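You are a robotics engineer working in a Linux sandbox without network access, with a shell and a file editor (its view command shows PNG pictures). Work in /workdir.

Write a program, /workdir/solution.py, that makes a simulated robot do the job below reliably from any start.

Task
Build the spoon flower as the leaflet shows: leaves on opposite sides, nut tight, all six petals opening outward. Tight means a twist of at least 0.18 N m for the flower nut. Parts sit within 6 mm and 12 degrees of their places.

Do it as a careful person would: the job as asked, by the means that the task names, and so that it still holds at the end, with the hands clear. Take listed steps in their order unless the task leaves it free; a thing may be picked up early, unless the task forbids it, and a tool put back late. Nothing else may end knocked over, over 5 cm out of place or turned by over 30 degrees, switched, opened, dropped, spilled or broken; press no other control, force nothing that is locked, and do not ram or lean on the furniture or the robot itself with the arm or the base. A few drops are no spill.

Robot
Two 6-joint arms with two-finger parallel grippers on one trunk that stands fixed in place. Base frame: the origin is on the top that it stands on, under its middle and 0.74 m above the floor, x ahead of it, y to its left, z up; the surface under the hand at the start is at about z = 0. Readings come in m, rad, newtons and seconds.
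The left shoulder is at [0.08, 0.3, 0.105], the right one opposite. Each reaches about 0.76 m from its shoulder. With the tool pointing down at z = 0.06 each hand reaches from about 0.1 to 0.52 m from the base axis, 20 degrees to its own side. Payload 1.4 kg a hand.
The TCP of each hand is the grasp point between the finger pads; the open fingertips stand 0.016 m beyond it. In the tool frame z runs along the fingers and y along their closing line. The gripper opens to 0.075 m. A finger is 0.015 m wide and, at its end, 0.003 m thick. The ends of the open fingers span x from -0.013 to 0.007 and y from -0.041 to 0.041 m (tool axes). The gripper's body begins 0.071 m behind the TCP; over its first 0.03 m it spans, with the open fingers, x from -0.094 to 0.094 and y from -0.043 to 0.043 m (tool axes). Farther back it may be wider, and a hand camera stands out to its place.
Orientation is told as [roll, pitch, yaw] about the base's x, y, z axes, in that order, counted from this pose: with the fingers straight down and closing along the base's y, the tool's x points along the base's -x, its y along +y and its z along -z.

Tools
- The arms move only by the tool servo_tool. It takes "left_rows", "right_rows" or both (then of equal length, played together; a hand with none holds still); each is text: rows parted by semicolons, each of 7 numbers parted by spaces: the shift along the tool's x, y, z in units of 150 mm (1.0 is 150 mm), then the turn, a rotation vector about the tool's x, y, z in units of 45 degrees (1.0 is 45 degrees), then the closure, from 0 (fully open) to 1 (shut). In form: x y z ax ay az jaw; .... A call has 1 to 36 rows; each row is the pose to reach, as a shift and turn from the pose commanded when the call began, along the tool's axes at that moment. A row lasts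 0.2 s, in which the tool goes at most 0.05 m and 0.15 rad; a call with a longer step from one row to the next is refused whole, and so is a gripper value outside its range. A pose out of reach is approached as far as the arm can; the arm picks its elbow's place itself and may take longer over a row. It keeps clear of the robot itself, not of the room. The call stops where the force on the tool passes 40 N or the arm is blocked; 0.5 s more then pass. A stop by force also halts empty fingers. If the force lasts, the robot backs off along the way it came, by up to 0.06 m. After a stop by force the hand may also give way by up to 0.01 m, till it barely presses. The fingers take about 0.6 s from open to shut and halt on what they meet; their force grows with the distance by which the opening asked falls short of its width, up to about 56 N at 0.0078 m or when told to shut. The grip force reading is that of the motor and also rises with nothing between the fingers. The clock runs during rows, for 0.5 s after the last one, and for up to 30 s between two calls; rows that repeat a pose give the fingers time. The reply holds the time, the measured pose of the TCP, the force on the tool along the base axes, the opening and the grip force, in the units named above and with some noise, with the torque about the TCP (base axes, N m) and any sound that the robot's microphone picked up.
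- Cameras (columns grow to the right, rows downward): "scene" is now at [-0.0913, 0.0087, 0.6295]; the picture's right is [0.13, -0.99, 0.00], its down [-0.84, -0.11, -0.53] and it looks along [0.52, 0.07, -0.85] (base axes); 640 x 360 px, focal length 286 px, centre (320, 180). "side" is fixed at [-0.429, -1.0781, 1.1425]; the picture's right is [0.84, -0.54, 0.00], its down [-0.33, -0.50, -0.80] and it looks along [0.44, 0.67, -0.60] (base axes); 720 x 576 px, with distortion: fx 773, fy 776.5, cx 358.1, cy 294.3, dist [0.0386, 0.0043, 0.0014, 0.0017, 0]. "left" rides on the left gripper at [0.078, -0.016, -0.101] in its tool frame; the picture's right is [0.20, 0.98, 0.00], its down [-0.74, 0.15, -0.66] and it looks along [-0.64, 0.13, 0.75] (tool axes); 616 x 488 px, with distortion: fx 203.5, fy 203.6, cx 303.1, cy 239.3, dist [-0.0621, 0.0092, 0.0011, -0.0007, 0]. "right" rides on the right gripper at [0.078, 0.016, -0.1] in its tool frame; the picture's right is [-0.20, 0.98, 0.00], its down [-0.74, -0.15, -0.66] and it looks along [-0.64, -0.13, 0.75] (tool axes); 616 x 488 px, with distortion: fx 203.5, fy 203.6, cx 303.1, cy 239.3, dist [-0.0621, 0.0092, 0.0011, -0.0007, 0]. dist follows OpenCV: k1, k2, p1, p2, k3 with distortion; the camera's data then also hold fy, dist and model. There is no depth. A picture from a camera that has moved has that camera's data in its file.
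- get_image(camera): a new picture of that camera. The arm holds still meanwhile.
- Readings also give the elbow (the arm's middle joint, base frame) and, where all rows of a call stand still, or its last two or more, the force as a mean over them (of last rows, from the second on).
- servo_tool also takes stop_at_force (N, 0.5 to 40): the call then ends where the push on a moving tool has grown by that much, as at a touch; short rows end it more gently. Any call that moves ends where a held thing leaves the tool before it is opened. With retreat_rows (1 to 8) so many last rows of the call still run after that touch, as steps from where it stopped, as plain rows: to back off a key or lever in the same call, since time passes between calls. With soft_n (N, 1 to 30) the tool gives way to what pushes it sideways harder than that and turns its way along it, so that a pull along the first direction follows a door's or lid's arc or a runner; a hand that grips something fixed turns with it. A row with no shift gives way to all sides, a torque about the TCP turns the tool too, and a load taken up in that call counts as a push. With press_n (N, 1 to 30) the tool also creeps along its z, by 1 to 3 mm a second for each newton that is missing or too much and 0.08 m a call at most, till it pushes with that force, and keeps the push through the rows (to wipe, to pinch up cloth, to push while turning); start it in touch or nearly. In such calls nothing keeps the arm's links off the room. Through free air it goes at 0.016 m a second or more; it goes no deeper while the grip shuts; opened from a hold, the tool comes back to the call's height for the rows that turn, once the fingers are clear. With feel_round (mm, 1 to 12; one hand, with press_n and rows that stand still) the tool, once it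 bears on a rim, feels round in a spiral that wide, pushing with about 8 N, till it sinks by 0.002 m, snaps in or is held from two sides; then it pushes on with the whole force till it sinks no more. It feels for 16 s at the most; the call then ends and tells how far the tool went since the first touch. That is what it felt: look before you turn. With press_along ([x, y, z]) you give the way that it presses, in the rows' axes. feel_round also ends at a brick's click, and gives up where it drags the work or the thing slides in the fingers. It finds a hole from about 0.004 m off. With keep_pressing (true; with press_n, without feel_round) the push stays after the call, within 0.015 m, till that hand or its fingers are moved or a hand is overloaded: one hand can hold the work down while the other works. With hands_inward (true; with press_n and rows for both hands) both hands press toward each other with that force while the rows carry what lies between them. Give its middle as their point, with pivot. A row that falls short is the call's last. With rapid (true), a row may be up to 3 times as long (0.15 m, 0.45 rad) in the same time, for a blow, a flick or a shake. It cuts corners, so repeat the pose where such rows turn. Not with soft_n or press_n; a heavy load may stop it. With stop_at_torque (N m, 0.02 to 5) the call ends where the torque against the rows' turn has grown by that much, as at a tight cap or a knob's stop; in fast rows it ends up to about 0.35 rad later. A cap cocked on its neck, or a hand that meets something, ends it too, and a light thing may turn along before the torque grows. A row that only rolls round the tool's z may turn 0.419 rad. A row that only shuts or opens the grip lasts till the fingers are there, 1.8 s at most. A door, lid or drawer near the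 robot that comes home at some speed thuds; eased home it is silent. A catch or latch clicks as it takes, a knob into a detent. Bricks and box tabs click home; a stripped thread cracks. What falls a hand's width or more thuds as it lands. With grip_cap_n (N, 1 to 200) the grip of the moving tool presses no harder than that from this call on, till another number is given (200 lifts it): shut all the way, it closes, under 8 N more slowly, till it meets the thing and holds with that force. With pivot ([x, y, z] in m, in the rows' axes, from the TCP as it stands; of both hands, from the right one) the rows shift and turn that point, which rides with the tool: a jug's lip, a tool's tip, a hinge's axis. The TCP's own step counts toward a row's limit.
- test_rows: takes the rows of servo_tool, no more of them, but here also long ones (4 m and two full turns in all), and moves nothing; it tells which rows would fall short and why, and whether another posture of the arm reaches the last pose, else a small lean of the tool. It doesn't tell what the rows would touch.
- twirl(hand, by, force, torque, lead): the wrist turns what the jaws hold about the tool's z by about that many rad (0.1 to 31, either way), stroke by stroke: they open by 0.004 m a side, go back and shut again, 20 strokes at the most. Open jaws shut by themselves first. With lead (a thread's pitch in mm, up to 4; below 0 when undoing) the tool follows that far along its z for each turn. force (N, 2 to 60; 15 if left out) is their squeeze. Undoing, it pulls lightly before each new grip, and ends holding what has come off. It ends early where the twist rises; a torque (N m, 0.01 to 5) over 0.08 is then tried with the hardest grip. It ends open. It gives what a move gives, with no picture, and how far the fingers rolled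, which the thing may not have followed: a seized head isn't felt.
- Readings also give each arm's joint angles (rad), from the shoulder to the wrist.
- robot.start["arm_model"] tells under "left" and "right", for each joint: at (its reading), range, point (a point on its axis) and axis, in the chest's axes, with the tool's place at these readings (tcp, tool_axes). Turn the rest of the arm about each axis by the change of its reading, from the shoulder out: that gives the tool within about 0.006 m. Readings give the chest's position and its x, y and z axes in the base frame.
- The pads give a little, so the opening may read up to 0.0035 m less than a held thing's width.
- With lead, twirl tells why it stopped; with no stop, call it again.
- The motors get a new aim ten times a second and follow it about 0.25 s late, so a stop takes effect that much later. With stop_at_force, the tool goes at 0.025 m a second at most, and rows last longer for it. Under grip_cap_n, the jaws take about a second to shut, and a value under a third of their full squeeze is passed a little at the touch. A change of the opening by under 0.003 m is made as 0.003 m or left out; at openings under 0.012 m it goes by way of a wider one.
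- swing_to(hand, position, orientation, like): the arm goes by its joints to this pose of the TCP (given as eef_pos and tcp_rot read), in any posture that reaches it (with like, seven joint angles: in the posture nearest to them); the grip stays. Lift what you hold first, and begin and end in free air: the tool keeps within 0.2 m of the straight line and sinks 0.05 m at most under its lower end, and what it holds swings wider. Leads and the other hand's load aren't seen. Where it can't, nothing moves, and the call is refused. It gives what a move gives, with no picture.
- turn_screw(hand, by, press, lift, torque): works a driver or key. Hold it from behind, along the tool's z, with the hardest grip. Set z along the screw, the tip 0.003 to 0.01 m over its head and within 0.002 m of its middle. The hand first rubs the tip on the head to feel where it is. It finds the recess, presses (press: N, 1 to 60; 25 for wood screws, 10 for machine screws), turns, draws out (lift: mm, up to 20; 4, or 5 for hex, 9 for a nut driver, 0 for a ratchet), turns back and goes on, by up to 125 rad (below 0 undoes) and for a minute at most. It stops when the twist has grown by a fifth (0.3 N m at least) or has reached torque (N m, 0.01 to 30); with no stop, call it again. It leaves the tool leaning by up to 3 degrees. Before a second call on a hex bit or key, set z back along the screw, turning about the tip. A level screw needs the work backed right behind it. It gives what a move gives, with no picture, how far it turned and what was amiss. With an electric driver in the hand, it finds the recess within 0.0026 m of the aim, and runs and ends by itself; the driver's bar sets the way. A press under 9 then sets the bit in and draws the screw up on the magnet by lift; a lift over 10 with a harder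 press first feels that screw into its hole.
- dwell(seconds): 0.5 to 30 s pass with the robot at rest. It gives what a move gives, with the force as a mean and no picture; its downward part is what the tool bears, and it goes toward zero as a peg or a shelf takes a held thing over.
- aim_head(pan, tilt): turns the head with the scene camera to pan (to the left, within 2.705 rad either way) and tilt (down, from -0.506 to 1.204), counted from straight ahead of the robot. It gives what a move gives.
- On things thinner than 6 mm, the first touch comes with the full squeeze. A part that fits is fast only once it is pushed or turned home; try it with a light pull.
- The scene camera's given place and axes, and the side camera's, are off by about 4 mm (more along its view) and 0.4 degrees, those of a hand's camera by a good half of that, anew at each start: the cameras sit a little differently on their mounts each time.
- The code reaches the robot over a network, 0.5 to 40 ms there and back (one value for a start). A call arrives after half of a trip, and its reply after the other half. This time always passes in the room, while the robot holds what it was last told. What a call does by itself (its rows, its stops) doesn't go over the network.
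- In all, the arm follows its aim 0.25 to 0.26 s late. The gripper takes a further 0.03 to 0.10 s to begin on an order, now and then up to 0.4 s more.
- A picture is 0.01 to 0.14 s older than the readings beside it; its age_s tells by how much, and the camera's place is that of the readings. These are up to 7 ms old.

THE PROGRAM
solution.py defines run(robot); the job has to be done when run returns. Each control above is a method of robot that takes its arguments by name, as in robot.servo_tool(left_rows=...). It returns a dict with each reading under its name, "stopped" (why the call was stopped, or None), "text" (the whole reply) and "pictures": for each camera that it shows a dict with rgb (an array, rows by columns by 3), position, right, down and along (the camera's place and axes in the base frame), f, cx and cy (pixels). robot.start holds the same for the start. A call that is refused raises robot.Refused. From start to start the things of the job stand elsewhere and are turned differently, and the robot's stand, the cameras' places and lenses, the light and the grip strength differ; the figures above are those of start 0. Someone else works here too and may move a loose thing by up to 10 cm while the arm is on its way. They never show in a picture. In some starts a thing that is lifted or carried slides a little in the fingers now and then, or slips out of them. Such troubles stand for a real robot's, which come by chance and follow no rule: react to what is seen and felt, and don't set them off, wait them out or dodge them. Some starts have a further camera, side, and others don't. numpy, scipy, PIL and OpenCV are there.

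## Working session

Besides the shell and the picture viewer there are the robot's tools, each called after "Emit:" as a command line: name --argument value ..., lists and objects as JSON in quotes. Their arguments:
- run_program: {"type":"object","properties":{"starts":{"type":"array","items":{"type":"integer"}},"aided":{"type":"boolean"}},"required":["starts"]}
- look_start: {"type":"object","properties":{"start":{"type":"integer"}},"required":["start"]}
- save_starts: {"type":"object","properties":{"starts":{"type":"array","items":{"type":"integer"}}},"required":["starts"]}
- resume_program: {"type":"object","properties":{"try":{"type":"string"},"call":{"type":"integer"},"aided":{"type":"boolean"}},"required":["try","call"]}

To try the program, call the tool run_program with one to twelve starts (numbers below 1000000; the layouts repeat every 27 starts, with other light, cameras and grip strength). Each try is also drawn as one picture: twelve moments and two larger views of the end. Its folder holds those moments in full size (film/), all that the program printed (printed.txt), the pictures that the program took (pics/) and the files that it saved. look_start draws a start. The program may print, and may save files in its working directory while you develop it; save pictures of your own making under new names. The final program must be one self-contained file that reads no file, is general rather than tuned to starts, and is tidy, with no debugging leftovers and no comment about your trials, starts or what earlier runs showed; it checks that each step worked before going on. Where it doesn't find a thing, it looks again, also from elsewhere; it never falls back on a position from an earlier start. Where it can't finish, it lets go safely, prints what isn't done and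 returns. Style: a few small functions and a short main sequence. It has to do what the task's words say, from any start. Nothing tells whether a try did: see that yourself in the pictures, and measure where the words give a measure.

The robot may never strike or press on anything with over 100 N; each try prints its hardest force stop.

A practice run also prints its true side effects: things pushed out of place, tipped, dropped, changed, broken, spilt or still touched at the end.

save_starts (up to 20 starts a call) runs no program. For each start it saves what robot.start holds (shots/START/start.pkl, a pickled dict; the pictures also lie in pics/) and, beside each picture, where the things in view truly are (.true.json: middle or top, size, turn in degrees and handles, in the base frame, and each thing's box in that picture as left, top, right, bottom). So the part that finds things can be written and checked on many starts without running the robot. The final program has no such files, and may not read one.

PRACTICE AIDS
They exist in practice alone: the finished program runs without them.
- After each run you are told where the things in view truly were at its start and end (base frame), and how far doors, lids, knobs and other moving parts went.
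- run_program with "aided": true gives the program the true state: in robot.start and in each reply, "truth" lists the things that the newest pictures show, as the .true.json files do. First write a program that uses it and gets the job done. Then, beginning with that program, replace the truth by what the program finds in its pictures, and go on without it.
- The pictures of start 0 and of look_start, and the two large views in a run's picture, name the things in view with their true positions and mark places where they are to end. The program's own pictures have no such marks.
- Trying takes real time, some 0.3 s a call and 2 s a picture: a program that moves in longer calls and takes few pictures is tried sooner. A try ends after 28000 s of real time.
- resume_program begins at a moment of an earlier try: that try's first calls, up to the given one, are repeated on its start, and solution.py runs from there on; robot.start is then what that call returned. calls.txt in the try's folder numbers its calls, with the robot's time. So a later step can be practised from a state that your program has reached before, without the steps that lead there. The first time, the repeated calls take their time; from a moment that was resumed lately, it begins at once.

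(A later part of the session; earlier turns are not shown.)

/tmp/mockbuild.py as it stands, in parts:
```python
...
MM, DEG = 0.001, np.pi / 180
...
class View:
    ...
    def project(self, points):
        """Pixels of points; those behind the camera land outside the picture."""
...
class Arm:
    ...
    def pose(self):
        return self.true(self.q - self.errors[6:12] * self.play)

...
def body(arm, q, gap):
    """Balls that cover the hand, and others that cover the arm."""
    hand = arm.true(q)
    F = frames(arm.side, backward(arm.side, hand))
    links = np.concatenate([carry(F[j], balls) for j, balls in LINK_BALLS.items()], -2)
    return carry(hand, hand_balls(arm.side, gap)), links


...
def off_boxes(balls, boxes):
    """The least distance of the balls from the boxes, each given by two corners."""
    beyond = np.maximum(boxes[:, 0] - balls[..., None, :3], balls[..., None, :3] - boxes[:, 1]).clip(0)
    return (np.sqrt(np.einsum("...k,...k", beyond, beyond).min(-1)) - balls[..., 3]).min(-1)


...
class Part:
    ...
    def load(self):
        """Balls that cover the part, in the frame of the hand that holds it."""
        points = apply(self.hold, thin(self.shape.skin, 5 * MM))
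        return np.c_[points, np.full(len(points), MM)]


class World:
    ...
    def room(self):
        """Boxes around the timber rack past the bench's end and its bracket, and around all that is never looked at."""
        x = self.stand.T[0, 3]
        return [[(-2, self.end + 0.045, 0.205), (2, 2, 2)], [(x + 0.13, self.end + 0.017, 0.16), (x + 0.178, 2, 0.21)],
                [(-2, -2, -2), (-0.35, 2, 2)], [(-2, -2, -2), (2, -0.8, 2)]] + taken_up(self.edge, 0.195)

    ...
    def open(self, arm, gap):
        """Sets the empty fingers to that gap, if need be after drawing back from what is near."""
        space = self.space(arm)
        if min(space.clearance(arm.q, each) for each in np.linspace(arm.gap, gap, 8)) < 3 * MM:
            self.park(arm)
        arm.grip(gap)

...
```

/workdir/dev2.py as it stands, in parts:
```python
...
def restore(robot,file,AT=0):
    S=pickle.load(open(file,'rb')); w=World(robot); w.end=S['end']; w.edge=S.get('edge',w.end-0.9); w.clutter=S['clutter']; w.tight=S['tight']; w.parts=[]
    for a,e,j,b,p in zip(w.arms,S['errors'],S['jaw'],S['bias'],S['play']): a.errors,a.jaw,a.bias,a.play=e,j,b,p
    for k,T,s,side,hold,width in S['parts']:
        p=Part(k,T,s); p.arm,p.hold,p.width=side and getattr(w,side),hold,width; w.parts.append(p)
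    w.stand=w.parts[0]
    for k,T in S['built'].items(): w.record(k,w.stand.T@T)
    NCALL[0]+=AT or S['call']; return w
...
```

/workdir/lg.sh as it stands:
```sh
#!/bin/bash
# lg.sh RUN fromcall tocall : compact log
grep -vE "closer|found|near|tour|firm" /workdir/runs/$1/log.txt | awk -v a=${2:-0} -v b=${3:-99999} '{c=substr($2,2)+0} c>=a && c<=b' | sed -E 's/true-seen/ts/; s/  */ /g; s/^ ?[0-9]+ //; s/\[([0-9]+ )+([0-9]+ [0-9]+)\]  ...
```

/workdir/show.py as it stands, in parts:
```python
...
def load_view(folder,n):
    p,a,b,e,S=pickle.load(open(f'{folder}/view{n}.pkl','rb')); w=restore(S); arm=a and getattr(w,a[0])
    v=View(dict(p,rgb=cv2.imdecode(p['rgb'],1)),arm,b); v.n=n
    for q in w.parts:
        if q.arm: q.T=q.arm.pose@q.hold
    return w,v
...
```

```bash
cd /workdir && cat src/l_mount.py
```

```text
# ---------------------------------------------------------------- mounting parts

STEM_TOP, SOCKET_TOP = 189 * MM, 170 * MM
TURNS = {"sleeve": 18, "leaf": 1, "holder": 6, "disc": 18, "nut": 18, "petal": 1}    # in how many ways each part fits
NUT_RUN, STROKE = 7 * MM, 90 * DEG     # how far the nut runs down the thread, and how far one stroke turns it
TWEAKS = (shift(*np.r_[np.zeros((1, 3)), ring(1.2 * MM, 0, 6), ring(2 * MM, 0, 4, 0.5)].T)
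          @ turn("z", np.array([0, 4, -4, 8, -8, 12, -12, 2, -2, 6, -6]) * DEG))
NUT_TILT = 30 * DEG                    # of the hand that turns it
TWIST = 0.25                           # N m; 0.18 counts as tight


def at_height(world, T, height):
    """The same poses at that height over the stand's foot."""
    return shift(z=world.stand.T[2, 3] + height - T[..., 2, 3]) @ T


def rim_of(world, kind, seat):
    """The pose in which a part first meets the stem or its socket."""
    return at_height(world, seat, SOCKET_TOP if kind == "petal" else STEM_TOP)


def release_gap(kind, width):
    return width + (SPARE / 2 if kind == "petal" else SPARE)


def room_to_mount(world, space, kind, seats, poses, width):
    """The clearance with which the hand can bring the part to each seat in each grasp, and let go."""
    low = at_height(world, seats, np.maximum(seats[:, 2, 3] - world.stand.T[2, 3], 0.145))[:, None]
    above, gap = shift(z=12 * MM) @ rim_of(world, kind, seats)[:, None], release_gap(kind, width)
    stations = [(low @ poses, gap), (above @ poses, width)] + [(low @ poses @ shift(z=-back), gap) for back in (LIFT / 3, LIFT)]
    return room_along(space, stations)


def wishes_for(world, kind, seats):
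    """The families of grasps in which a part can be mounted on one of these seats."""
    space = world.space(world.left, alone=True)
    rooms = [room_to_mount(world, space, kind, seats, choice.poses, choice.width).max(0) for choice in grasps(kind)]
    least = np.clip(np.concatenate(rooms).max() - 1.5 * MM, LEAST, 1.5 * MM)
    wishes = [choice.rated(room, least) for choice, room in zip(grasps(kind), rooms)]
    return [wanted for wanted in wishes if len(wanted.poses)]


def choose_sides(world):
    """Takes another pair of the stem's flats for the leaves if the arm cannot bring them to the leaflet's pair."""
    def merit(angle):
        seats = world.seat(LEAF) @ turn("z", np.array([[angle], [angle + np.pi]]))
        return min(2 * MM, *[max([from_above("leaf", 20, wanted).best for wanted in wishes_for(world, "leaf", seat)] + [-1])
                             for seat in seats])

    world.stand.T = world.stand.T @ turn("z", max([0, 60 * DEG, -60 * DEG], key=merit))


def register(world, view, spot, screens):
    """Shifts the view so that it shows the flower around that spot where it is known to be."""
    def merit(start):
        met = shifted_edges(view, view.project(apply(start, points)), normals, reach)[1]
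        return met.sum() - (norm(start - stand.T) / (2 * MM)) ** 2

    stand, ray = world.stand, spot - view.eye
    piece, reach = stand.shape.near(apply(inv(stand.T), spot)[0], 0.05), max(6, round(view.f[0] * 7 * MM / norm(ray)))
    points, normals = outline(piece, stand.T, view, screens)
    T = max(shift(*np.outer(unit(ray), np.arange(-6, 6.1, 1.5) * MM)) @ stand.T, key=merit)
    T, met = fit(piece, T, [view], [2.5 * MM] * 3 + [1e-5] * 3, (reach, 3, 2, 2, 1.5), screens, loose=0)
    view.T = stand.T @ inv(T) @ view.T
    return met.mean()


def lookout_posts(world, part, spot):
    """Poses of the right hand from which it sees, across the left camera's view, the spot where the part is to go in.
    If that is hidden from all of them, it looks at the part higher up."""
    left, right = world.arms
    camera, (count, size) = left.pose @ left.mount(), (2, 8 * MM) if part.kind == "petal" else (1, 0.03)
    plain, wary, posts = world.space(right), world.space(right), []
    hand = carry(shift(z=-5 * MM) @ left.pose, np.r_[guarded_balls("left", left.gap), part.load()[::5]] + [0, 0, 0, 8 * MM])
    wary.guarded = np.r_[wary.guarded, hand, np.c_[np.linspace(spot, camera[:3, 3], 12), np.zeros(12)]]
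    hidden = count > 1 and not (unhidden(plain, spot, camera[:3, 3], size) and in_sight(left, camera[None], spot, MM))
    eyes = [] if hidden else [camera[:3, 3]]
    for rise in np.array([0, 0, 0, 10, 20, 35, 35, 50]) * MM:
        best, risky = (viewpoint(space, spot + [0, 0, rise], eyes, (0, 0.85), size) for space in (wary, plain))
        T = (best if best[0] < 3 * risky[0] else risky)[1]
        if T is not None:
            posts.append(T)
            eyes.append((T @ right.mount())[:3, 3])
        if len(posts) == count:
            break
    return posts


def measure(world, part, posts):
    """Finds the held part's pose against the flower in the same pictures, and from it how the hand holds it."""
    left, right = world.arms
    views = [world.look(left)]
    for post in posts:
        with contextlib.suppress(Blocked):
            if norm(right.pose - post) > 0.1:
                world.follow(right, right.joints(post))
            views.append(world.look(right))
    posts.reverse()
    pad, T, hand = left.pose @ PAD, left.pose @ part.hold, (hand_solids(left.gap), left.pose)
    seen = [register(world, view, T[:3, 3], [hand, (part.shape.solids, T)]) for view in views]
    options = dict(screens=[hand, (world.stand.shape.solids, world.stand.T)], loose=0.25 * MM, frame=pad)
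    fine, turns = (5, 4, 3, 2, 2, 1.5, 1.5), np.array([0.01, 2 if part.kind == "petal" else 0.01, 0.01]) * DEG
    T, met = fit(part.shape, T, views, np.r_[[2 * MM] * 3, turns], fine, **options)
    if met.mean() < 0.57:       # it may have slid, swung or rocked between the pads
        spread = np.r_[4 * MM, 2 * MM, 4 * MM, turns + [0, 4 * DEG, 0]]
        fits = [best_fit(part.shape, swung(T, pad, (-24, -13, -6, 0, 6, 13, 24)), views, spread, (12, 7) + fine, **options)]
        if part.kind == "petal":
            fits.append(search(part.shape, T, views, np.repeat([1.2 * MM, 2.5 * DEG], 3), fine[1:], **options))
        slid = max(fits, key=lambda each: each[1].mean())
        T, met = slid if slid[1].mean() > met.mean() + 0.035 else (T, met)
    if max(seen) < 0.3 or met.mean() < 0.3:
        raise Failed(f"the {part.kind} and the flower are not seen where they should be")
    if part.kind == "petal":    # what counts is where its tang is
        T = fit(part.shape.near(0, 22 * MM), T, views, [MM] * 3 + [1e-4] * 3, fine[-4:], options["screens"], 0.1 * MM)[0]
    change, part.hold = untwist(inv(T) @ left.pose @ part.hold), inv(left.pose) @ T
    if norm(change[3:]) > 9 * DEG:
        raise Failed(f"the {part.kind} has swung in the grip")
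    return T


def enter(world, part, seat):
    """Lines the held part up over the stem or its socket, by sight, and starts it in."""
    def hand(height):
        return shift(z=height * MM) @ aim @ inv(part.hold)

    arm = world.left
    aim = rim = rim_of(world, part.kind, seat)
    arm.settle(hand(10))
    posts = lookout_posts(world, part, rim[:3, 3] + [0, 0, 5 * MM])
    measure(world, part, posts)
    for offset in np.r_[np.zeros((2, 3)), ring(1.3 * MM, 0, 4), ring(2 * MM, 0, 4, np.pi / 4)]:
        aim = rim @ shift(*offset)
        for _ in range(4):
            arm.settle(hand(4), 0.4 * MM, 4)
            if norm((measure(world, part, posts) - aim)[:2, 3]) < 0.8 * MM:
                break
        for start, depth in (4, -1.5), (-1.5, -3.5):
            arm.glide(hand(start), hand(depth), 1.1 * MM)
            arm.press(hand(depth), aim[:3, 3], 1.5)
            x, y, z = (measure(world, part, posts) - rim)[:3, 3]
            if z < -2.3 * MM and np.hypot(x, y) < 3.2 * MM:
                return
            if z > -0.6 * MM:
                break
        arm.glide(arm.pose, shift(z=6 * MM - z) @ arm.pose, 3 * MM)
    raise Failed(f"the {part.kind} does not go in")


def lower(world, part, seat):
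    """Takes the started part down as far as the hand has room. Where it catches, it is pressed, then shifted and twisted."""
    def hand(height):
        return shift(z=height) @ way[count - 1] @ tweak @ inv(part.hold)

    def left():
        return (arm.pose - hand(0))[2, 3]

    arm, gap = world.left, release_gap(part.kind, part.width)
    way = shift(z=np.arange((arm.pose @ part.hold - seat)[2, 3].clip(0), -1.5 * MM, -0.5 * MM)) @ seat
    poses = way @ inv(part.hold)
    room = room_along(world.space(arm, alone=True), [(poses, gap), (poses @ BACK, gap)])
    count = max(1, np.logical_and.accumulate((room > 2 * MM) | (way[:, 2, 3] > 0.145)).sum())
    world.make_room(arm, np.r_[poses[:count], poses[:count] @ BACK])
    for number, tweak in enumerate(TWEAKS):
        if number:
            arm.glide(arm.pose, hand(left() + 3 * MM), 2 * MM)
        before = np.inf
        while 2.5 * MM < left() < before - 1.5 * MM:
            before = left()
            arm.glide(hand(before), hand(max(before - 7 * MM, 0)), 1.5 * MM)
            if left() > max(before - 3 * MM, 2.5 * MM):
                arm.press(hand(left() - MM), (arm.pose @ part.hold)[:3, 3], 2)
        if left() < 4.5 * MM:
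            return
    raise Failed(f"the {part.kind} sticks")


def confirm(world, step, seat):
    """Looks whether the part of a step sits at that seat, if in doubt again from elsewhere, and notes what is seen."""
    kind, stand, views = STEPS[step][0], world.stand, []
    shape, middle = SHAPES[kind], apply(seat, SHAPES[kind].middle)[0]
    for _ in range(2):
        world.record(step, seat)
        fresh = look_closer(world, middle, 2, (0.15, 0.75), 0.035, views)
        world.record(step, None)
        for view in fresh:
            register(world, view, middle, [(shape.solids, seat)])
        views += fresh
        T, met = search(shape, seat, views, [0.5 * MM, 0.5 * MM, MM, 2 * DEG, 2 * DEG, 5 * DEG], (5, 5, 4, 3, 2, 2, 1.5),
                        [(stand.shape.solids, stand.T)])
        if met.mean() > 0.4 and norm((T - seat)[:3, 3]) < 3.5 * MM:
            world.record(step, T if kind in BOWLS else seat @ turn("z", heading((inv(seat) @ T)[:3, 0])))
            return True
    return False


def bring(world, part, seats):
    """Takes the held part, from above and from outside, over the seat that suits the hand best, and returns that seat."""
    arm, kind, grasp = world.left, part.kind, inv(part.hold)
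    space = world.space(arm, alone=True)
    room = room_to_mount(world, space, kind, seats, grasp, part.width)[:, 0]
    if room.max() < LEAST:
        raise Failed(f"the {kind} cannot be mounted as the hand holds it")
    seat = seats[(np.minimum(room, 5 * MM) - abs(arm.joints(seats @ grasp)[:, 4:]).sum(1) * MM).argmax()]
    way = rim_of(world, kind, seat) @ shift(*np.linspace([0, 0, 12], [18 * (kind == "petal"), 0, 36], 7).T * MM) @ grasp
    way = way[:max(1, np.logical_and.accumulate(room_along(space, [(way, part.width)]) > 1.5 * MM).sum())]
    world.make_room(arm, way)
    world.move(arm, way[-1])
    arm.glide(way[-1], way[0], 5 * MM)
    return seat


def mount(world, step):
    """Fetches the part of a step and puts it on the flower."""
    kind, arm = STEPS[step][0], world.left
    seats = world.seat(step) @ turn("z", np.arange(TURNS[kind]) * 2 * np.pi / TURNS[kind])
    part = fetch(world, kind, wishes_for(world, kind, seats))
    if world.right.gap > 0.035:         # narrow, it can look on from nearer by
        world.open(world.right, 0.02)
    for attempt in range(3):
        if attempt or kind == "petal":
            inspect(world, part)
        seat = bring(world, part, seats)
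        try:
            enter(world, part, seat)
            lower(world, part, seat)
            break
        except Failed:
            rise = (rim_of(world, kind, seat) - arm.pose @ part.hold)[2, 3] + 20 * MM
            arm.glide(arm.pose, shift(z=max(rise, 10 * MM)) @ arm.pose, 3 * MM)
            check_hold(arm, part)
            if attempt == 2:
                raise
    pose = arm.pose
    world.parts.remove(part)
    arm.grip(release_gap(kind, part.width))
    arm.glide(pose, pose @ BACK, 5 * MM)
    if not confirm(world, step, seat):
        raise Failed(f"the {kind} is not in its place")


def firm_stroke(arm, path, force):
    """Turns the nut in small steps, the first ones with open fingers, and returns the greatest twist that it met.
    That shows in how much more the last joint lags behind its command than in free air."""
    lags, most = [], 0
    with contextlib.suppress(Failed):
        for q in path:
            if len(lags) == 4:
                arm.grip(0, force)
            arm.send([q] * 3)
            lags.append(abs(q[5] - arm.q[5]))
            if len(lags) > 5:
                most = max(most, (np.mean(lags[-2:]) - np.mean(lags[1:4])) * STIFFNESS[5] / np.cos(NUT_TILT))
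            if most > TWIST:
                break
    return most


def tighten(world):
    """Runs the nut down with a light grip, stroke by stroke, and then twists it tight with a firmer one."""
    def hand(angle, sunk):
        return seat @ shift(z=-sunk) @ turn("z", start - angle) @ shift(z=19 * MM) @ pointing(0, NUT_TILT) @ inv(PAD)

    def swing(angle):
        reached = wrap(heading(hand(0, 0)[:3, 1]) - heading(arm.pose[:3, 1]))
        arm.wiggle(arm.joints(hand(np.linspace(reached, angle, 12), sunk)), fade=0)

    arm, seat, gap = world.left, world.seat(NUT), grasps("nut")[0].width + SPARE
    start = heading(apply(inv(seat), SHOULDER["left"])[0]) + np.pi + STROKE / 2
    world.open(arm, gap)
    world.park(world.right)
    world.move(arm, hand(STROKE / 2, 0) @ BACK)
    arm.glide(hand(STROKE / 2, 0) @ BACK, hand(STROKE / 2, 0), 4 * MM)
    snug, twist_met, force = False, 0, 30
    for stroke in range(45):
        sunk = min(stroke * 0.3 * MM, NUT_RUN - MM)
        swing(0)
        arm.settle(hand(0, sunk), 1.2 * MM)
        angles = np.linspace(0, STROKE, 31)[1:]
        path = arm.joints(hand(angles, sunk + MM * angles / STROKE))
        if snug:
            twist_met = firm_stroke(arm, path, force)
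            snug, force = twist_met > 0.1, force + 7 * (twist_met > 0.1)
        else:
            arm.grip(0, 20)
            try:
                arm.send(path[1::2], stop_at_torque=0.11)
            except Failed:
                snug = True
        arm.grip(gap)
        if twist_met > 0.9 * TWIST:
            break
    swing(STROKE / 2)
    arm.glide(hand(STROKE / 2, sunk), hand(STROKE / 2, sunk) @ BACK, 5 * MM)
    world.tight = twist_met > 0.9 * TWIST and confirm(world, NUT, shift(z=-NUT_RUN) @ seat)
    if not world.tight:
        world.record(NUT, seat)
        raise Failed("the nut has not come tight on its seat")
    holder = world.stand.T @ world.built[HOLDER]
    far = heading(-apply(inv(holder), SHOULDER["right"])[0])    # the first petal goes where others would hide it most
    holder = holder @ turn("z", far - wrap(far, np.pi / 3))
    if not confirm(world, HOLDER, holder):
        world.record(HOLDER, holder)
```

```bash
cd /workdir && W=230 ./lg.sh 062_start186 1130 1500; echo; W=230 ./lg.sh 062_start170 1030 1070;  W=230 ./lg.sh 062_start170 1800 1840
```

```text
c1134 v188 [58 60] [ 0.43 0.13 10.62 -0.19 0.18 0.2 ] hold [ 0.8 0.1 0.3 0. 0.1 -0. ] ts [ 0.01 0.15 -0.17] yaw 22.0/22 tilt 0/0.3
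c1143 v191 [50 38] [-1.51 -1.52 3.72 -0.03 1.24 -0.02] hold [-0.6 0.3 -0.6 0. -1.2 -0. ] ts [0.49 1.31 0.12] yaw 22.0/22 tilt 0/1.2
c1153 v194 [55 43] [ 1.49 0.03 4.5 -0.19 0.38 0.27] hold [ 0.5 0.1 1.4 -0. -0.5 -0. ] ts [-0.12 0.77 0.02] yaw 23.0/22 tilt 2/0.4
c1163 v197 [57 53] [ 0.78 -0.23 3.48 0.69 -0.51 1.53] hold [-0. -0.3 0.3 1.7 0.5 -0.1] ts [-0.06 -0.37 0.72] yaw 22.0/23 tilt 2/0.9
c1172 v200 [61 49] [ 0.55 -0.25 4.55 -3.3 -1.17 -4.22] hold [ 0.9 -1. -0.4 -5.1 1.3 -1.1] ts [-0.23 0.29 -0.55] yaw 21.0/17 tilt 2/3.5
c1175 v200 P [-1.2 0.6 1.4]
c1181 v203 [57 56] [-1.85 -0.57 -0.99 -0.33 0.4 -0.11] hold [-1.1 1.3 -0.2 -0. 0.1 -0. ] ts [-0.27 0.6 0.53] yaw 25.0/22 tilt 2/0.5
c1184 v203 P [-0.4 -0.5 1.7]
c1189 v206 [58 59] [-0.99 -0.34 -2.1 -0.23 0.19 -0.08] hold [-0.5 -0.2 -0. -0. -0.3 -0. ] ts [0.13 1.17 0.56] yaw 25.0/22 tilt 2/0.3
c1200 v209 [58 44] [-0.17 -0.16 4.15 0.03 0.14 -0.06] hold [-0.2 -0.1 -0.2 -0. -0.1 -0. ] ts [0.41 0.87 1.28] yaw 25.0/22 tilt 2/0.1
c1203 v209 P [ 0.2 0.2 -1.2]
c1209 v212 [55 57] [-0.09 -0.42 -2.82 -0.28 0.19 0.08] hold [-0.2 0.3 -0.1 -0. 0.5 -0. ] ts [0.29 0.83 1.28] yaw 25.0/22 tilt 2/0.3
c1214 v212 press 2 [ 0.3 0.1 -1.1]
c1214 v212 lowered [-0.12 -0.15 -0.22 -0.18 0.46 -0.16] [3.7 2.7 2.9]
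c1215 v212 FAILED in mount the left arm does not reach that far ['mount', '_ghook', 'glide', 'wiggle'] [] []
c1289 v235 fixtures 17
c1481 v290 SURVEY stand [308.27 45.39 0.28] yaw -92 pe76/0/0 pe75/0/-0 pe71/1/0 pe69/1/0 pe65/1/0 854
c1481 v290 MISSING petal 1
c1493 v294 MOUNT 8 petal
c1493 v294 better place left 3 
c1493 v294 take left petal [245.84 147.94 6.75] tilt 11 rel 56 merit 7.4

c1030 v162 [59 61] [ 0.94 0.02 10.17 -0.07 0.04 -0. ] hold [-0.5 -0. 1.3 0. -0. 0. ] ts [-0.53 -0.96 -0.77] yaw 27.0/28 tilt 0/0.1
c1036 v165 [61 62] [ 0.11 -0.3 4.17 0.09 -0.05 -0.04] hold [-0.1 -0.4 -0.1 -0. -0.1 -0. ] ts [-0.94 -0.15 -0.8 ] yaw 27.0/28 tilt 0/0.1
c1039 v165 P [-0. 0.5 -1.7]
c1046 v168 [60 61] [-0.2 0.11 -4. 0.02 -0.34 0.08] hold [ 0.9 -0.3 -0.3 -0. -0.4 0. ] ts [-0.26 -0.37 -0.74] yaw 27.0/28 tilt 0/0.3
c1048 v168 lowered [-0.21 0.12 0.7 -0.07 -0.38 0.16] [2.4 2.1]
c1057 v170 mounted 102
c1057 v170 MOUNT 9 petal
c1057 v170 better place left 1 
c1057 v170 take left petal [298.88 348.57 12.99] tilt 38 rel 96 merit 7.8
c1067 v171 STOP servo_tool stopped in row 19 (left hand): the force on the tool passed its limit at 44 N (the readings are from after the stop); the commanded pose is now the measured one {'left_contact_force': [-0.8, -0.3, 2.6], 
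c1068 v171 FAILED in close_on the left arm stopped in row 19 (left hand): the force on the tool passed its limit at 44 N (the readings are from after the stop); the commanded pose is now the measured one ['close_on', '_ghook', 'gl
c1804 v325 [73 77] [1.74 0.45 6.45 0.08 0.11 0.06] hold [-0.5 0.4 -0.4 0. 0.4 -0. ] ts [-0.96 -0.34 -1.03] yaw -34.0/-32 tilt 1/0.1
c1807 v325 P [-0.4 1.3 -3.5]
c1811 v328 [69 67] [ 0.42 -0.05 -5.58 0.06 -0.23 0.1 ] hold [ 0.4 -1. 0.2 0. -0.8 0. ] ts [-0.39 -0.75 -0.12] yaw -34.0/-32 tilt 1/0.2
c1813 v328 lowered [ 0.6 0.35 0.41 0.08 -0.11 -0.32] [2.1 1.8]
c1826 v330 mounted 234
c1826 v330 MOUNT 13 petal
c1826 v330 better place left 2 
c1826 v330 take left petal [133.22 424.07 3.17] tilt 20 rel 54 merit 0.9
c1837 v331 STOP servo_tool stopped in row 17 (left hand): the force on the tool passed its limit at 40 N (the readings are from after the stop); the commanded pose is now the measured one {'left_contact_force': [0.1, -1.3, 3.8], '
c1838 v331 FAILED in close_on the left arm stopped in row 17 (left hand): the force on the tool passed its limit at 40 N (the readings are from after the stop); the commanded pose is now the measured one ['close_on', '_ghook', 'gl
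```

View /workdir/runs/062_start170/film.png

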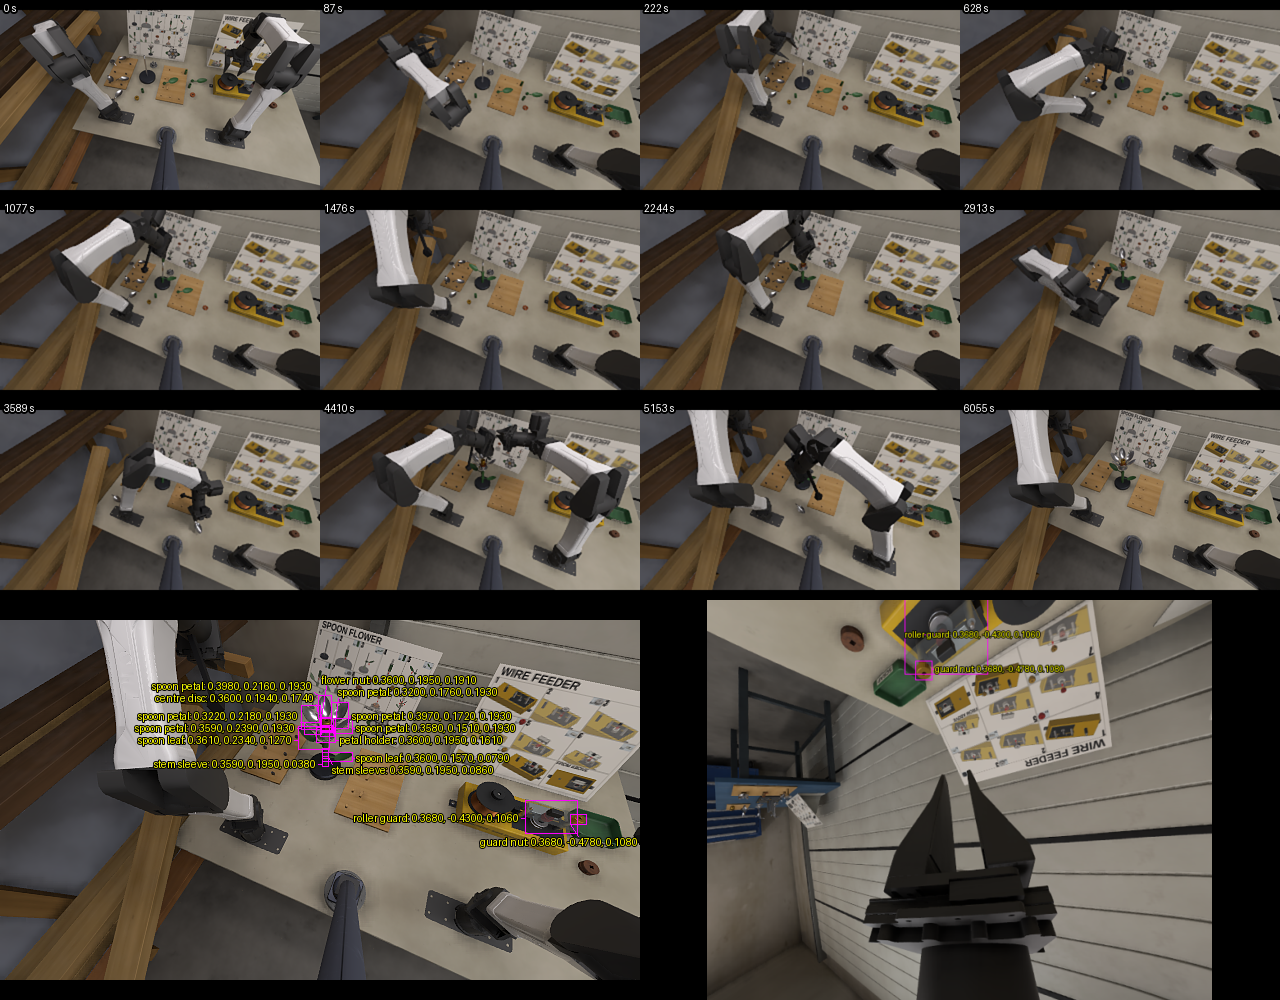

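```bash
cd /workdir && cat > t81.py <<'E'
from show import *
f='runs/062_start170'
for n,fail in (1067,1068),(1837,1838):
    w=restore(f'{f}/fail{fail}.pkl'); a,r,cmd=pickle.load(open(f'{f}/stop{n}.pkl','rb')); arm=w.left
    print('end',w.end,'q',arm.q/DEG,'tcp',arm.pose[:3,3]/MM, r['text'][:600])
    hand,links=body(arm,arm.q,arm.gap); B=np.r_[hand,links]; box=np.array(w.room()[:2])
    d=np.array([off_boxes(b[None],box) for b in B])
    for i in np.argsort(d)[:4]: print('  ',i-len(hand),(B[i]/MM).round(),round(d[i]/MM))
    for i in np.argsort(-B[:,1]-B[:,3])[:3]: print('  y',i-len(hand),(B[i]/MM).round(),round(d[i]/MM))
I=[]
for s in 170,182,183,187:
    w=restore(f'runs/062_start{s}/survey0.pkl')
    for n in range(6):
        p=pickle.load(open(f'runs/062_start{s}/view{n}.pkl','rb'))
        if not p[1]: break
    v=load_view(f'runs/062_start{s}',n)[1]; im=cv2.resize(cv2.imdecode(p[0]['rgb'],1)[...,::-1].copy(),None,fx=1.5,fy=1.5)
    for y,z,c in (w.end+.045,.205,(0,0,255)),(w.end,0,(0,255,0)):
        for u in v.project(np.linspace([-.1,y,z],[.7,y,z],60)): cv2.circle(im,tuple((u*1.5).astype(int)),1,c,-1)
    I.append(im[:,:640]); print(s,w.end,w.stand.T[1,3])
cv2.imwrite('v/a.png',np.vstack([np.hstack(I[:2]),np.hstack(I[2:])])); print('ok')
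E
OMP_NUM_THREADS=1 timeout 200 python3 t81.py; grep -n "rack\|end" src/j_survey.py | head -20
```

```text
end 0.506 q [ 34.59  -3.37 119.27  80.18  17.62  95.37] tcp [210.64 407.62  76.01] time_s: 2727.8
left_eef_pos: [0.2206, 0.3997, 0.0778]
left_tcp_rot: [-0.258, -0.325, -0.975]
left_contact_force: [-0.8, -0.3, 2.6]
left_wrist_torque: [0.24, 0.15, -0.01]
left_finger_gap: 0.0182
left_finger_force: 0.0
left_joint angles: [-0.604, -0.058, 0.0, 2.082, 1.393, 1.26, -1.667]
left_elbow: [0.0639, 0.3031, 0.3691]
right_eef_pos: [0.3732, 0.1842, 0.2752]
right_tcp_rot: [-1.922, 0.038, 3.068]
right_contact_force: [1.1, 0.2, 0.6]
right_wrist_torque: [-0.02, 0.02, -0.01]
right_finger_gap: 0.0304
right_finger_force: 0.1
right_joint angles: [0.906, 0.515, 0.0, 1.925, -1.288, 1.007, -1.377]
ri
   -1 [146. 514. 166.  24.] 30
   -2 [175. 510. 178.  14.] 36
   15 [291. 472. 228.  31.] 48
   -3 [188. 491. 184.  14.] 49
  y -1 [146. 514. 166.  24.] 30
  y -2 [175. 510. 178.  14.] 36
  y -3 [188. 491. 184.  14.] 49
end 0.509 q [ 42.35  -8.73 127.58  67.4  -31.7  -20.18] tcp [119.44 470.15  80.48] time_s: 4681.8
left_eef_pos: [0.1275, 0.4612, 0.0823]
left_tcp_rot: [0.553, -0.077, 1.037]
left_contact_force: [0.1, -1.3, 3.8]
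left_wrist_torque: [0.39, -0.25, -0.18]
left_finger_gap: 0.0175
left_finger_force: 1.3
left_joint angles: [-0.738, -0.152, 0.0, 2.227, 1.175, 2.119, 0.351]
left_elbow: [0.0449, 0.287, 0.366]
right_eef_pos: [0.4176, 0.2138, 0.2797]
right_tcp_rot: [1.079, -0.532, -0.734]
right_contact_force: [0.6, -0.7, -0.5]
right_wrist_torque: [0.01, -0.03, 0.0]
right_finger_gap: 0.0181
right_finger_force: 0.0
right_joint angles: [1.005, 0.639, 0.0, 0.826, 0.564, 1.963, 1.168]
right_e
   -8 [177. 519. 182.  25.] 16
   15 [255. 496. 226.  31.] 27
   -12 [196. 511. 169.  25.] 31
   -9 [165. 499. 179.  25.] 36
  y -8 [177. 519. 182.  25.] 16
  y -12 [196. 511. 169.  25.] 31
  y -16 [216. 502. 156.  25.] 47
170 0.506 0.19425715161276766
182 0.512 0.19577792673076524
183 0.711 0.3945622878748923
187 0.409 0.09482980152888731
ok
3:def bench_end(view):
4:    """The y of the bench's left end."""
16:    """Lifts both hands and finds the bench's end, which the left arm may hide in any one picture."""
23:    views.append(world.look())
25:    world.end = max(bench_end(view) for view in views + [world.look()])
26:    world.edge = world.end - 0.9
61:        chosen.append(best)
69:    targets = grid((0.02, 0.62), (world.edge + 0.14, world.end), (0, 0), 0.05).reshape(-1, 3)
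78:                views.append(world.look(arm))
131:                views.append(world.look(arm))
140:    votes, poses, trials = Votes(views, world.edge, world.end), [], []
147:        poses.append(T)
153:        trials.append(things)
190:                    votes.checked.append(part)
192:                found.append(part)
195:            world.parts.append(part)
226:        alone = np.minimum(np.diff(corners, prepend=-1), np.diff(corners, append=1)).clip(max=MM) / (2 * MM) + 0.5
253:    votes = Votes(views, world.edge, world.end)
254:    world.end = votes.bench_end()
259:    world.clutter = clutter(views, world.parts, world.edge, world.end)
```

View /workdir/v/a.png

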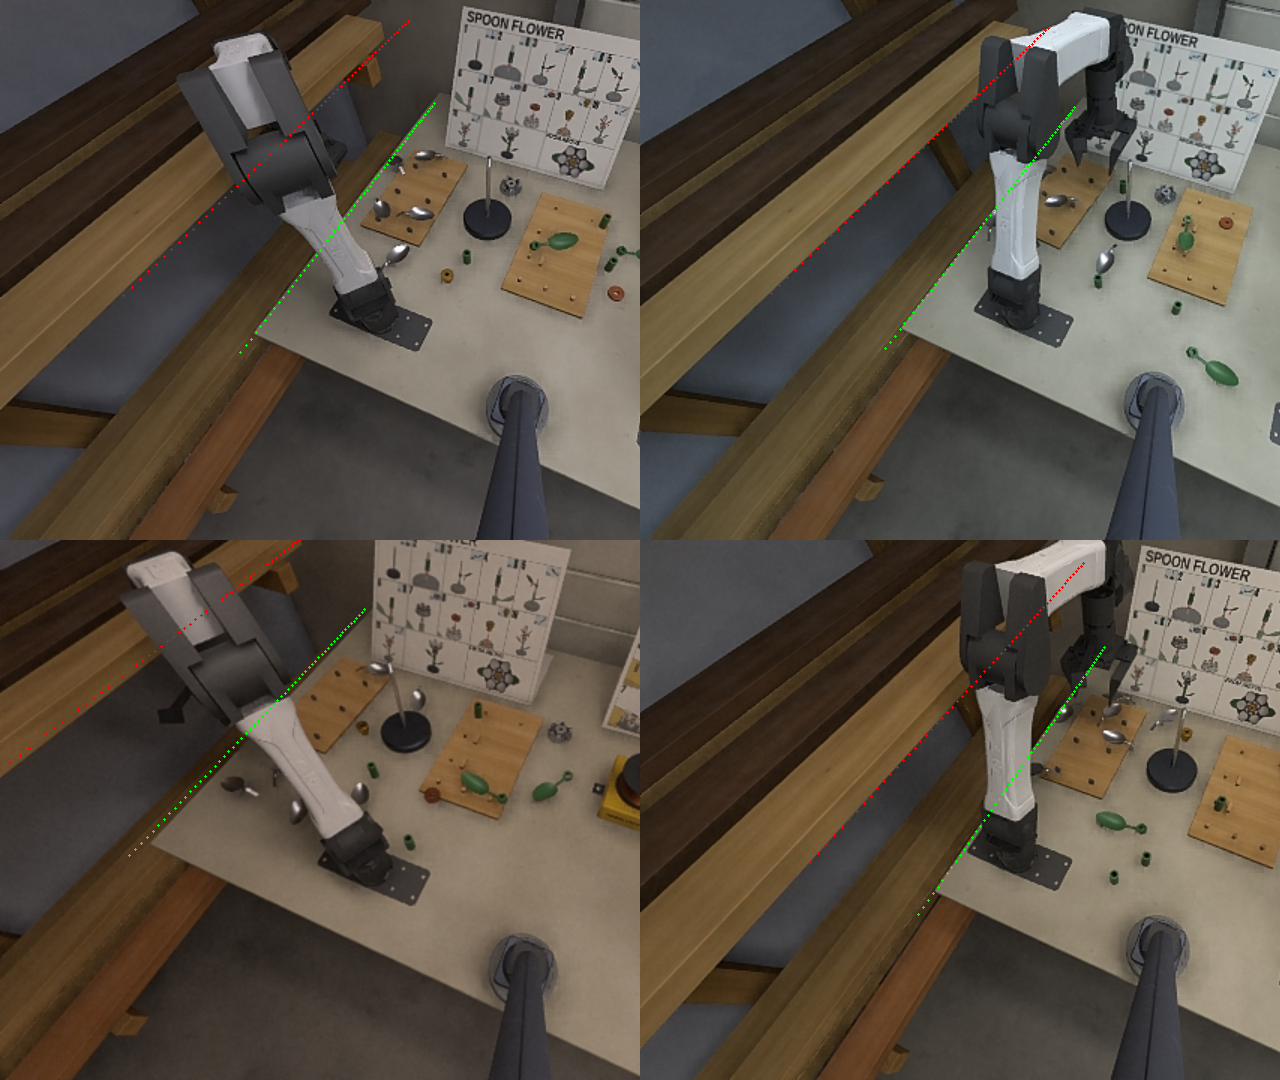

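```bash
cd /workdir && ls runs/062_start170/film; sed -n '1060,1070p;1830,1840p' runs/062_start170/calls.txt | cut -c1-200; python3 - <<'E'
import pickle,numpy as np
for n in 1067,1837:
    a,r,cmd=pickle.load(open(f'/workdir/runs/062_start170/stop{n}.pkl','rb')); print({k:v for k,v in a.items() if 'rows' not in k}); print(a['left_rows'].split(';')[0]); print(a['left_rows'].split(';')[-1], len(a['left_rows'].split(';'))); print(r['text'][600:]); print(cmd[0][:3,3])
E
```

```text
00_0s.png
01_87s.png
02_222s.png
03_628s.png
04_1077s.png
05_1476s.png
06_2244s.png
07_2913s.png
08_3589s.png
09_4410s.png
10_5153s.png
11_6055s.png
1060 2704.9 s servo_tool
1061 2709.4 s servo_tool
1062 2714.1 s servo_tool
1063 2717.1 s servo_tool
1064 2720.2 s servo_tool
1065 2723.3 s servo_tool
1066 2723.4 s get_image
1067 2727.8 s servo_tool
1068 2728.5 s swing_to
1069 2730.3 s servo_tool
1070 2734.6 s servo_tool
1830 4662.0 s servo_tool
1831 4665.5 s servo_tool
1832 4669.1 s servo_tool
1833 4672.0 s servo_tool
1834 4674.9 s servo_tool
1835 4677.9 s servo_tool
1836 4677.9 s get_image
1837 4681.8 s servo_tool
1838 4682.5 s swing_to
1839 4685.4 s servo_tool
1840 4688.7 s servo_tool
{'rapid': True}
-0.0331151 0.0358540 -0.0090256 -0.0027219 -0.0686779 0.0220348 0.7600000
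 -0.1256606 0.3339805 0.3167680 -0.2307000 -0.3632593 0.1897409 0.7600000 24
ght_elbow: [0.1531, -0.1821, 0.335]
left joints allow a turn about the tool's z of: [0.349, -4.014]
chest position: [0.0002, -0.0001, 0.105]
chest axes: [[1.0, 0.0, 0.0], [0.0, 1.0, 0.0], [0.0, 0.0, 1.0]]
head pan, tilt: [0.398, 1.051]
stops so far: 1, the hardest at 44 N
stopped in row 19 (left hand): the force on the tool passed its limit at 44 N (the readings are from after the stop); the commanded pose is now the measured one
[0.23944487 0.38761437 0.07942447]
{'rapid': True}
0.0099111 -0.0154632 -0.0008723 0.0421664 0.0564996 0.0356766 0.7666667
 0.0003856 -0.2616186 0.2622580 0.1635473 0.0558731 0.0366624 0.7666667 20
lbow: [0.155, -0.1501, 0.317]
left joints allow a turn about the tool's z of: [2.618, -1.745]
chest position: [0.0002, -0.0001, 0.105]
chest axes: [[1.0, 0.0, 0.0], [0.0, 1.0, 0.0001], [0.0, -0.0001, 1.0]]
head pan, tilt: [0.398, 1.051]
stops so far: 2, the hardest at 44 N
stopped in row 17 (left hand): the force on the tool passed its limit at 40 N (the readings are from after the stop); the commanded pose is now the measured one
[0.13542614 0.4445643  0.07553832]
```

```bash
cd /workdir && python3 - <<'E'
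import cv2,numpy as np,glob
F=sorted(glob.glob('runs/062_start170/film/*.png')); I=[cv2.imread(f) for f in F[4:10]]; print(I[0].shape)
I=[cv2.resize(i,(640,360)) for i in I]
cv2.imwrite('v/a.png',np.vstack([np.hstack(I[k:k+2]) for k in (0,2,4)])); print('ok')
E
sed -n '1048,1060p' runs/062_start170/calls.txt | cut -c1-200
```

```text
(400, 640, 3)
ok
1048 2666.2 s servo_tool
1049 2667.3 s servo_tool
1050 2670.2 s servo_tool
1051 2673.6 s servo_tool
1052 2676.0 s servo_tool
1053 2682.2 s servo_tool
1054 2682.2 s get_image
1055 2689.0 s servo_tool
1056 2691.4 s servo_tool
1057 2691.4 s get_image
1058 2695.6 s servo_tool
1059 2700.3 s servo_tool
1060 2704.9 s servo_tool
```

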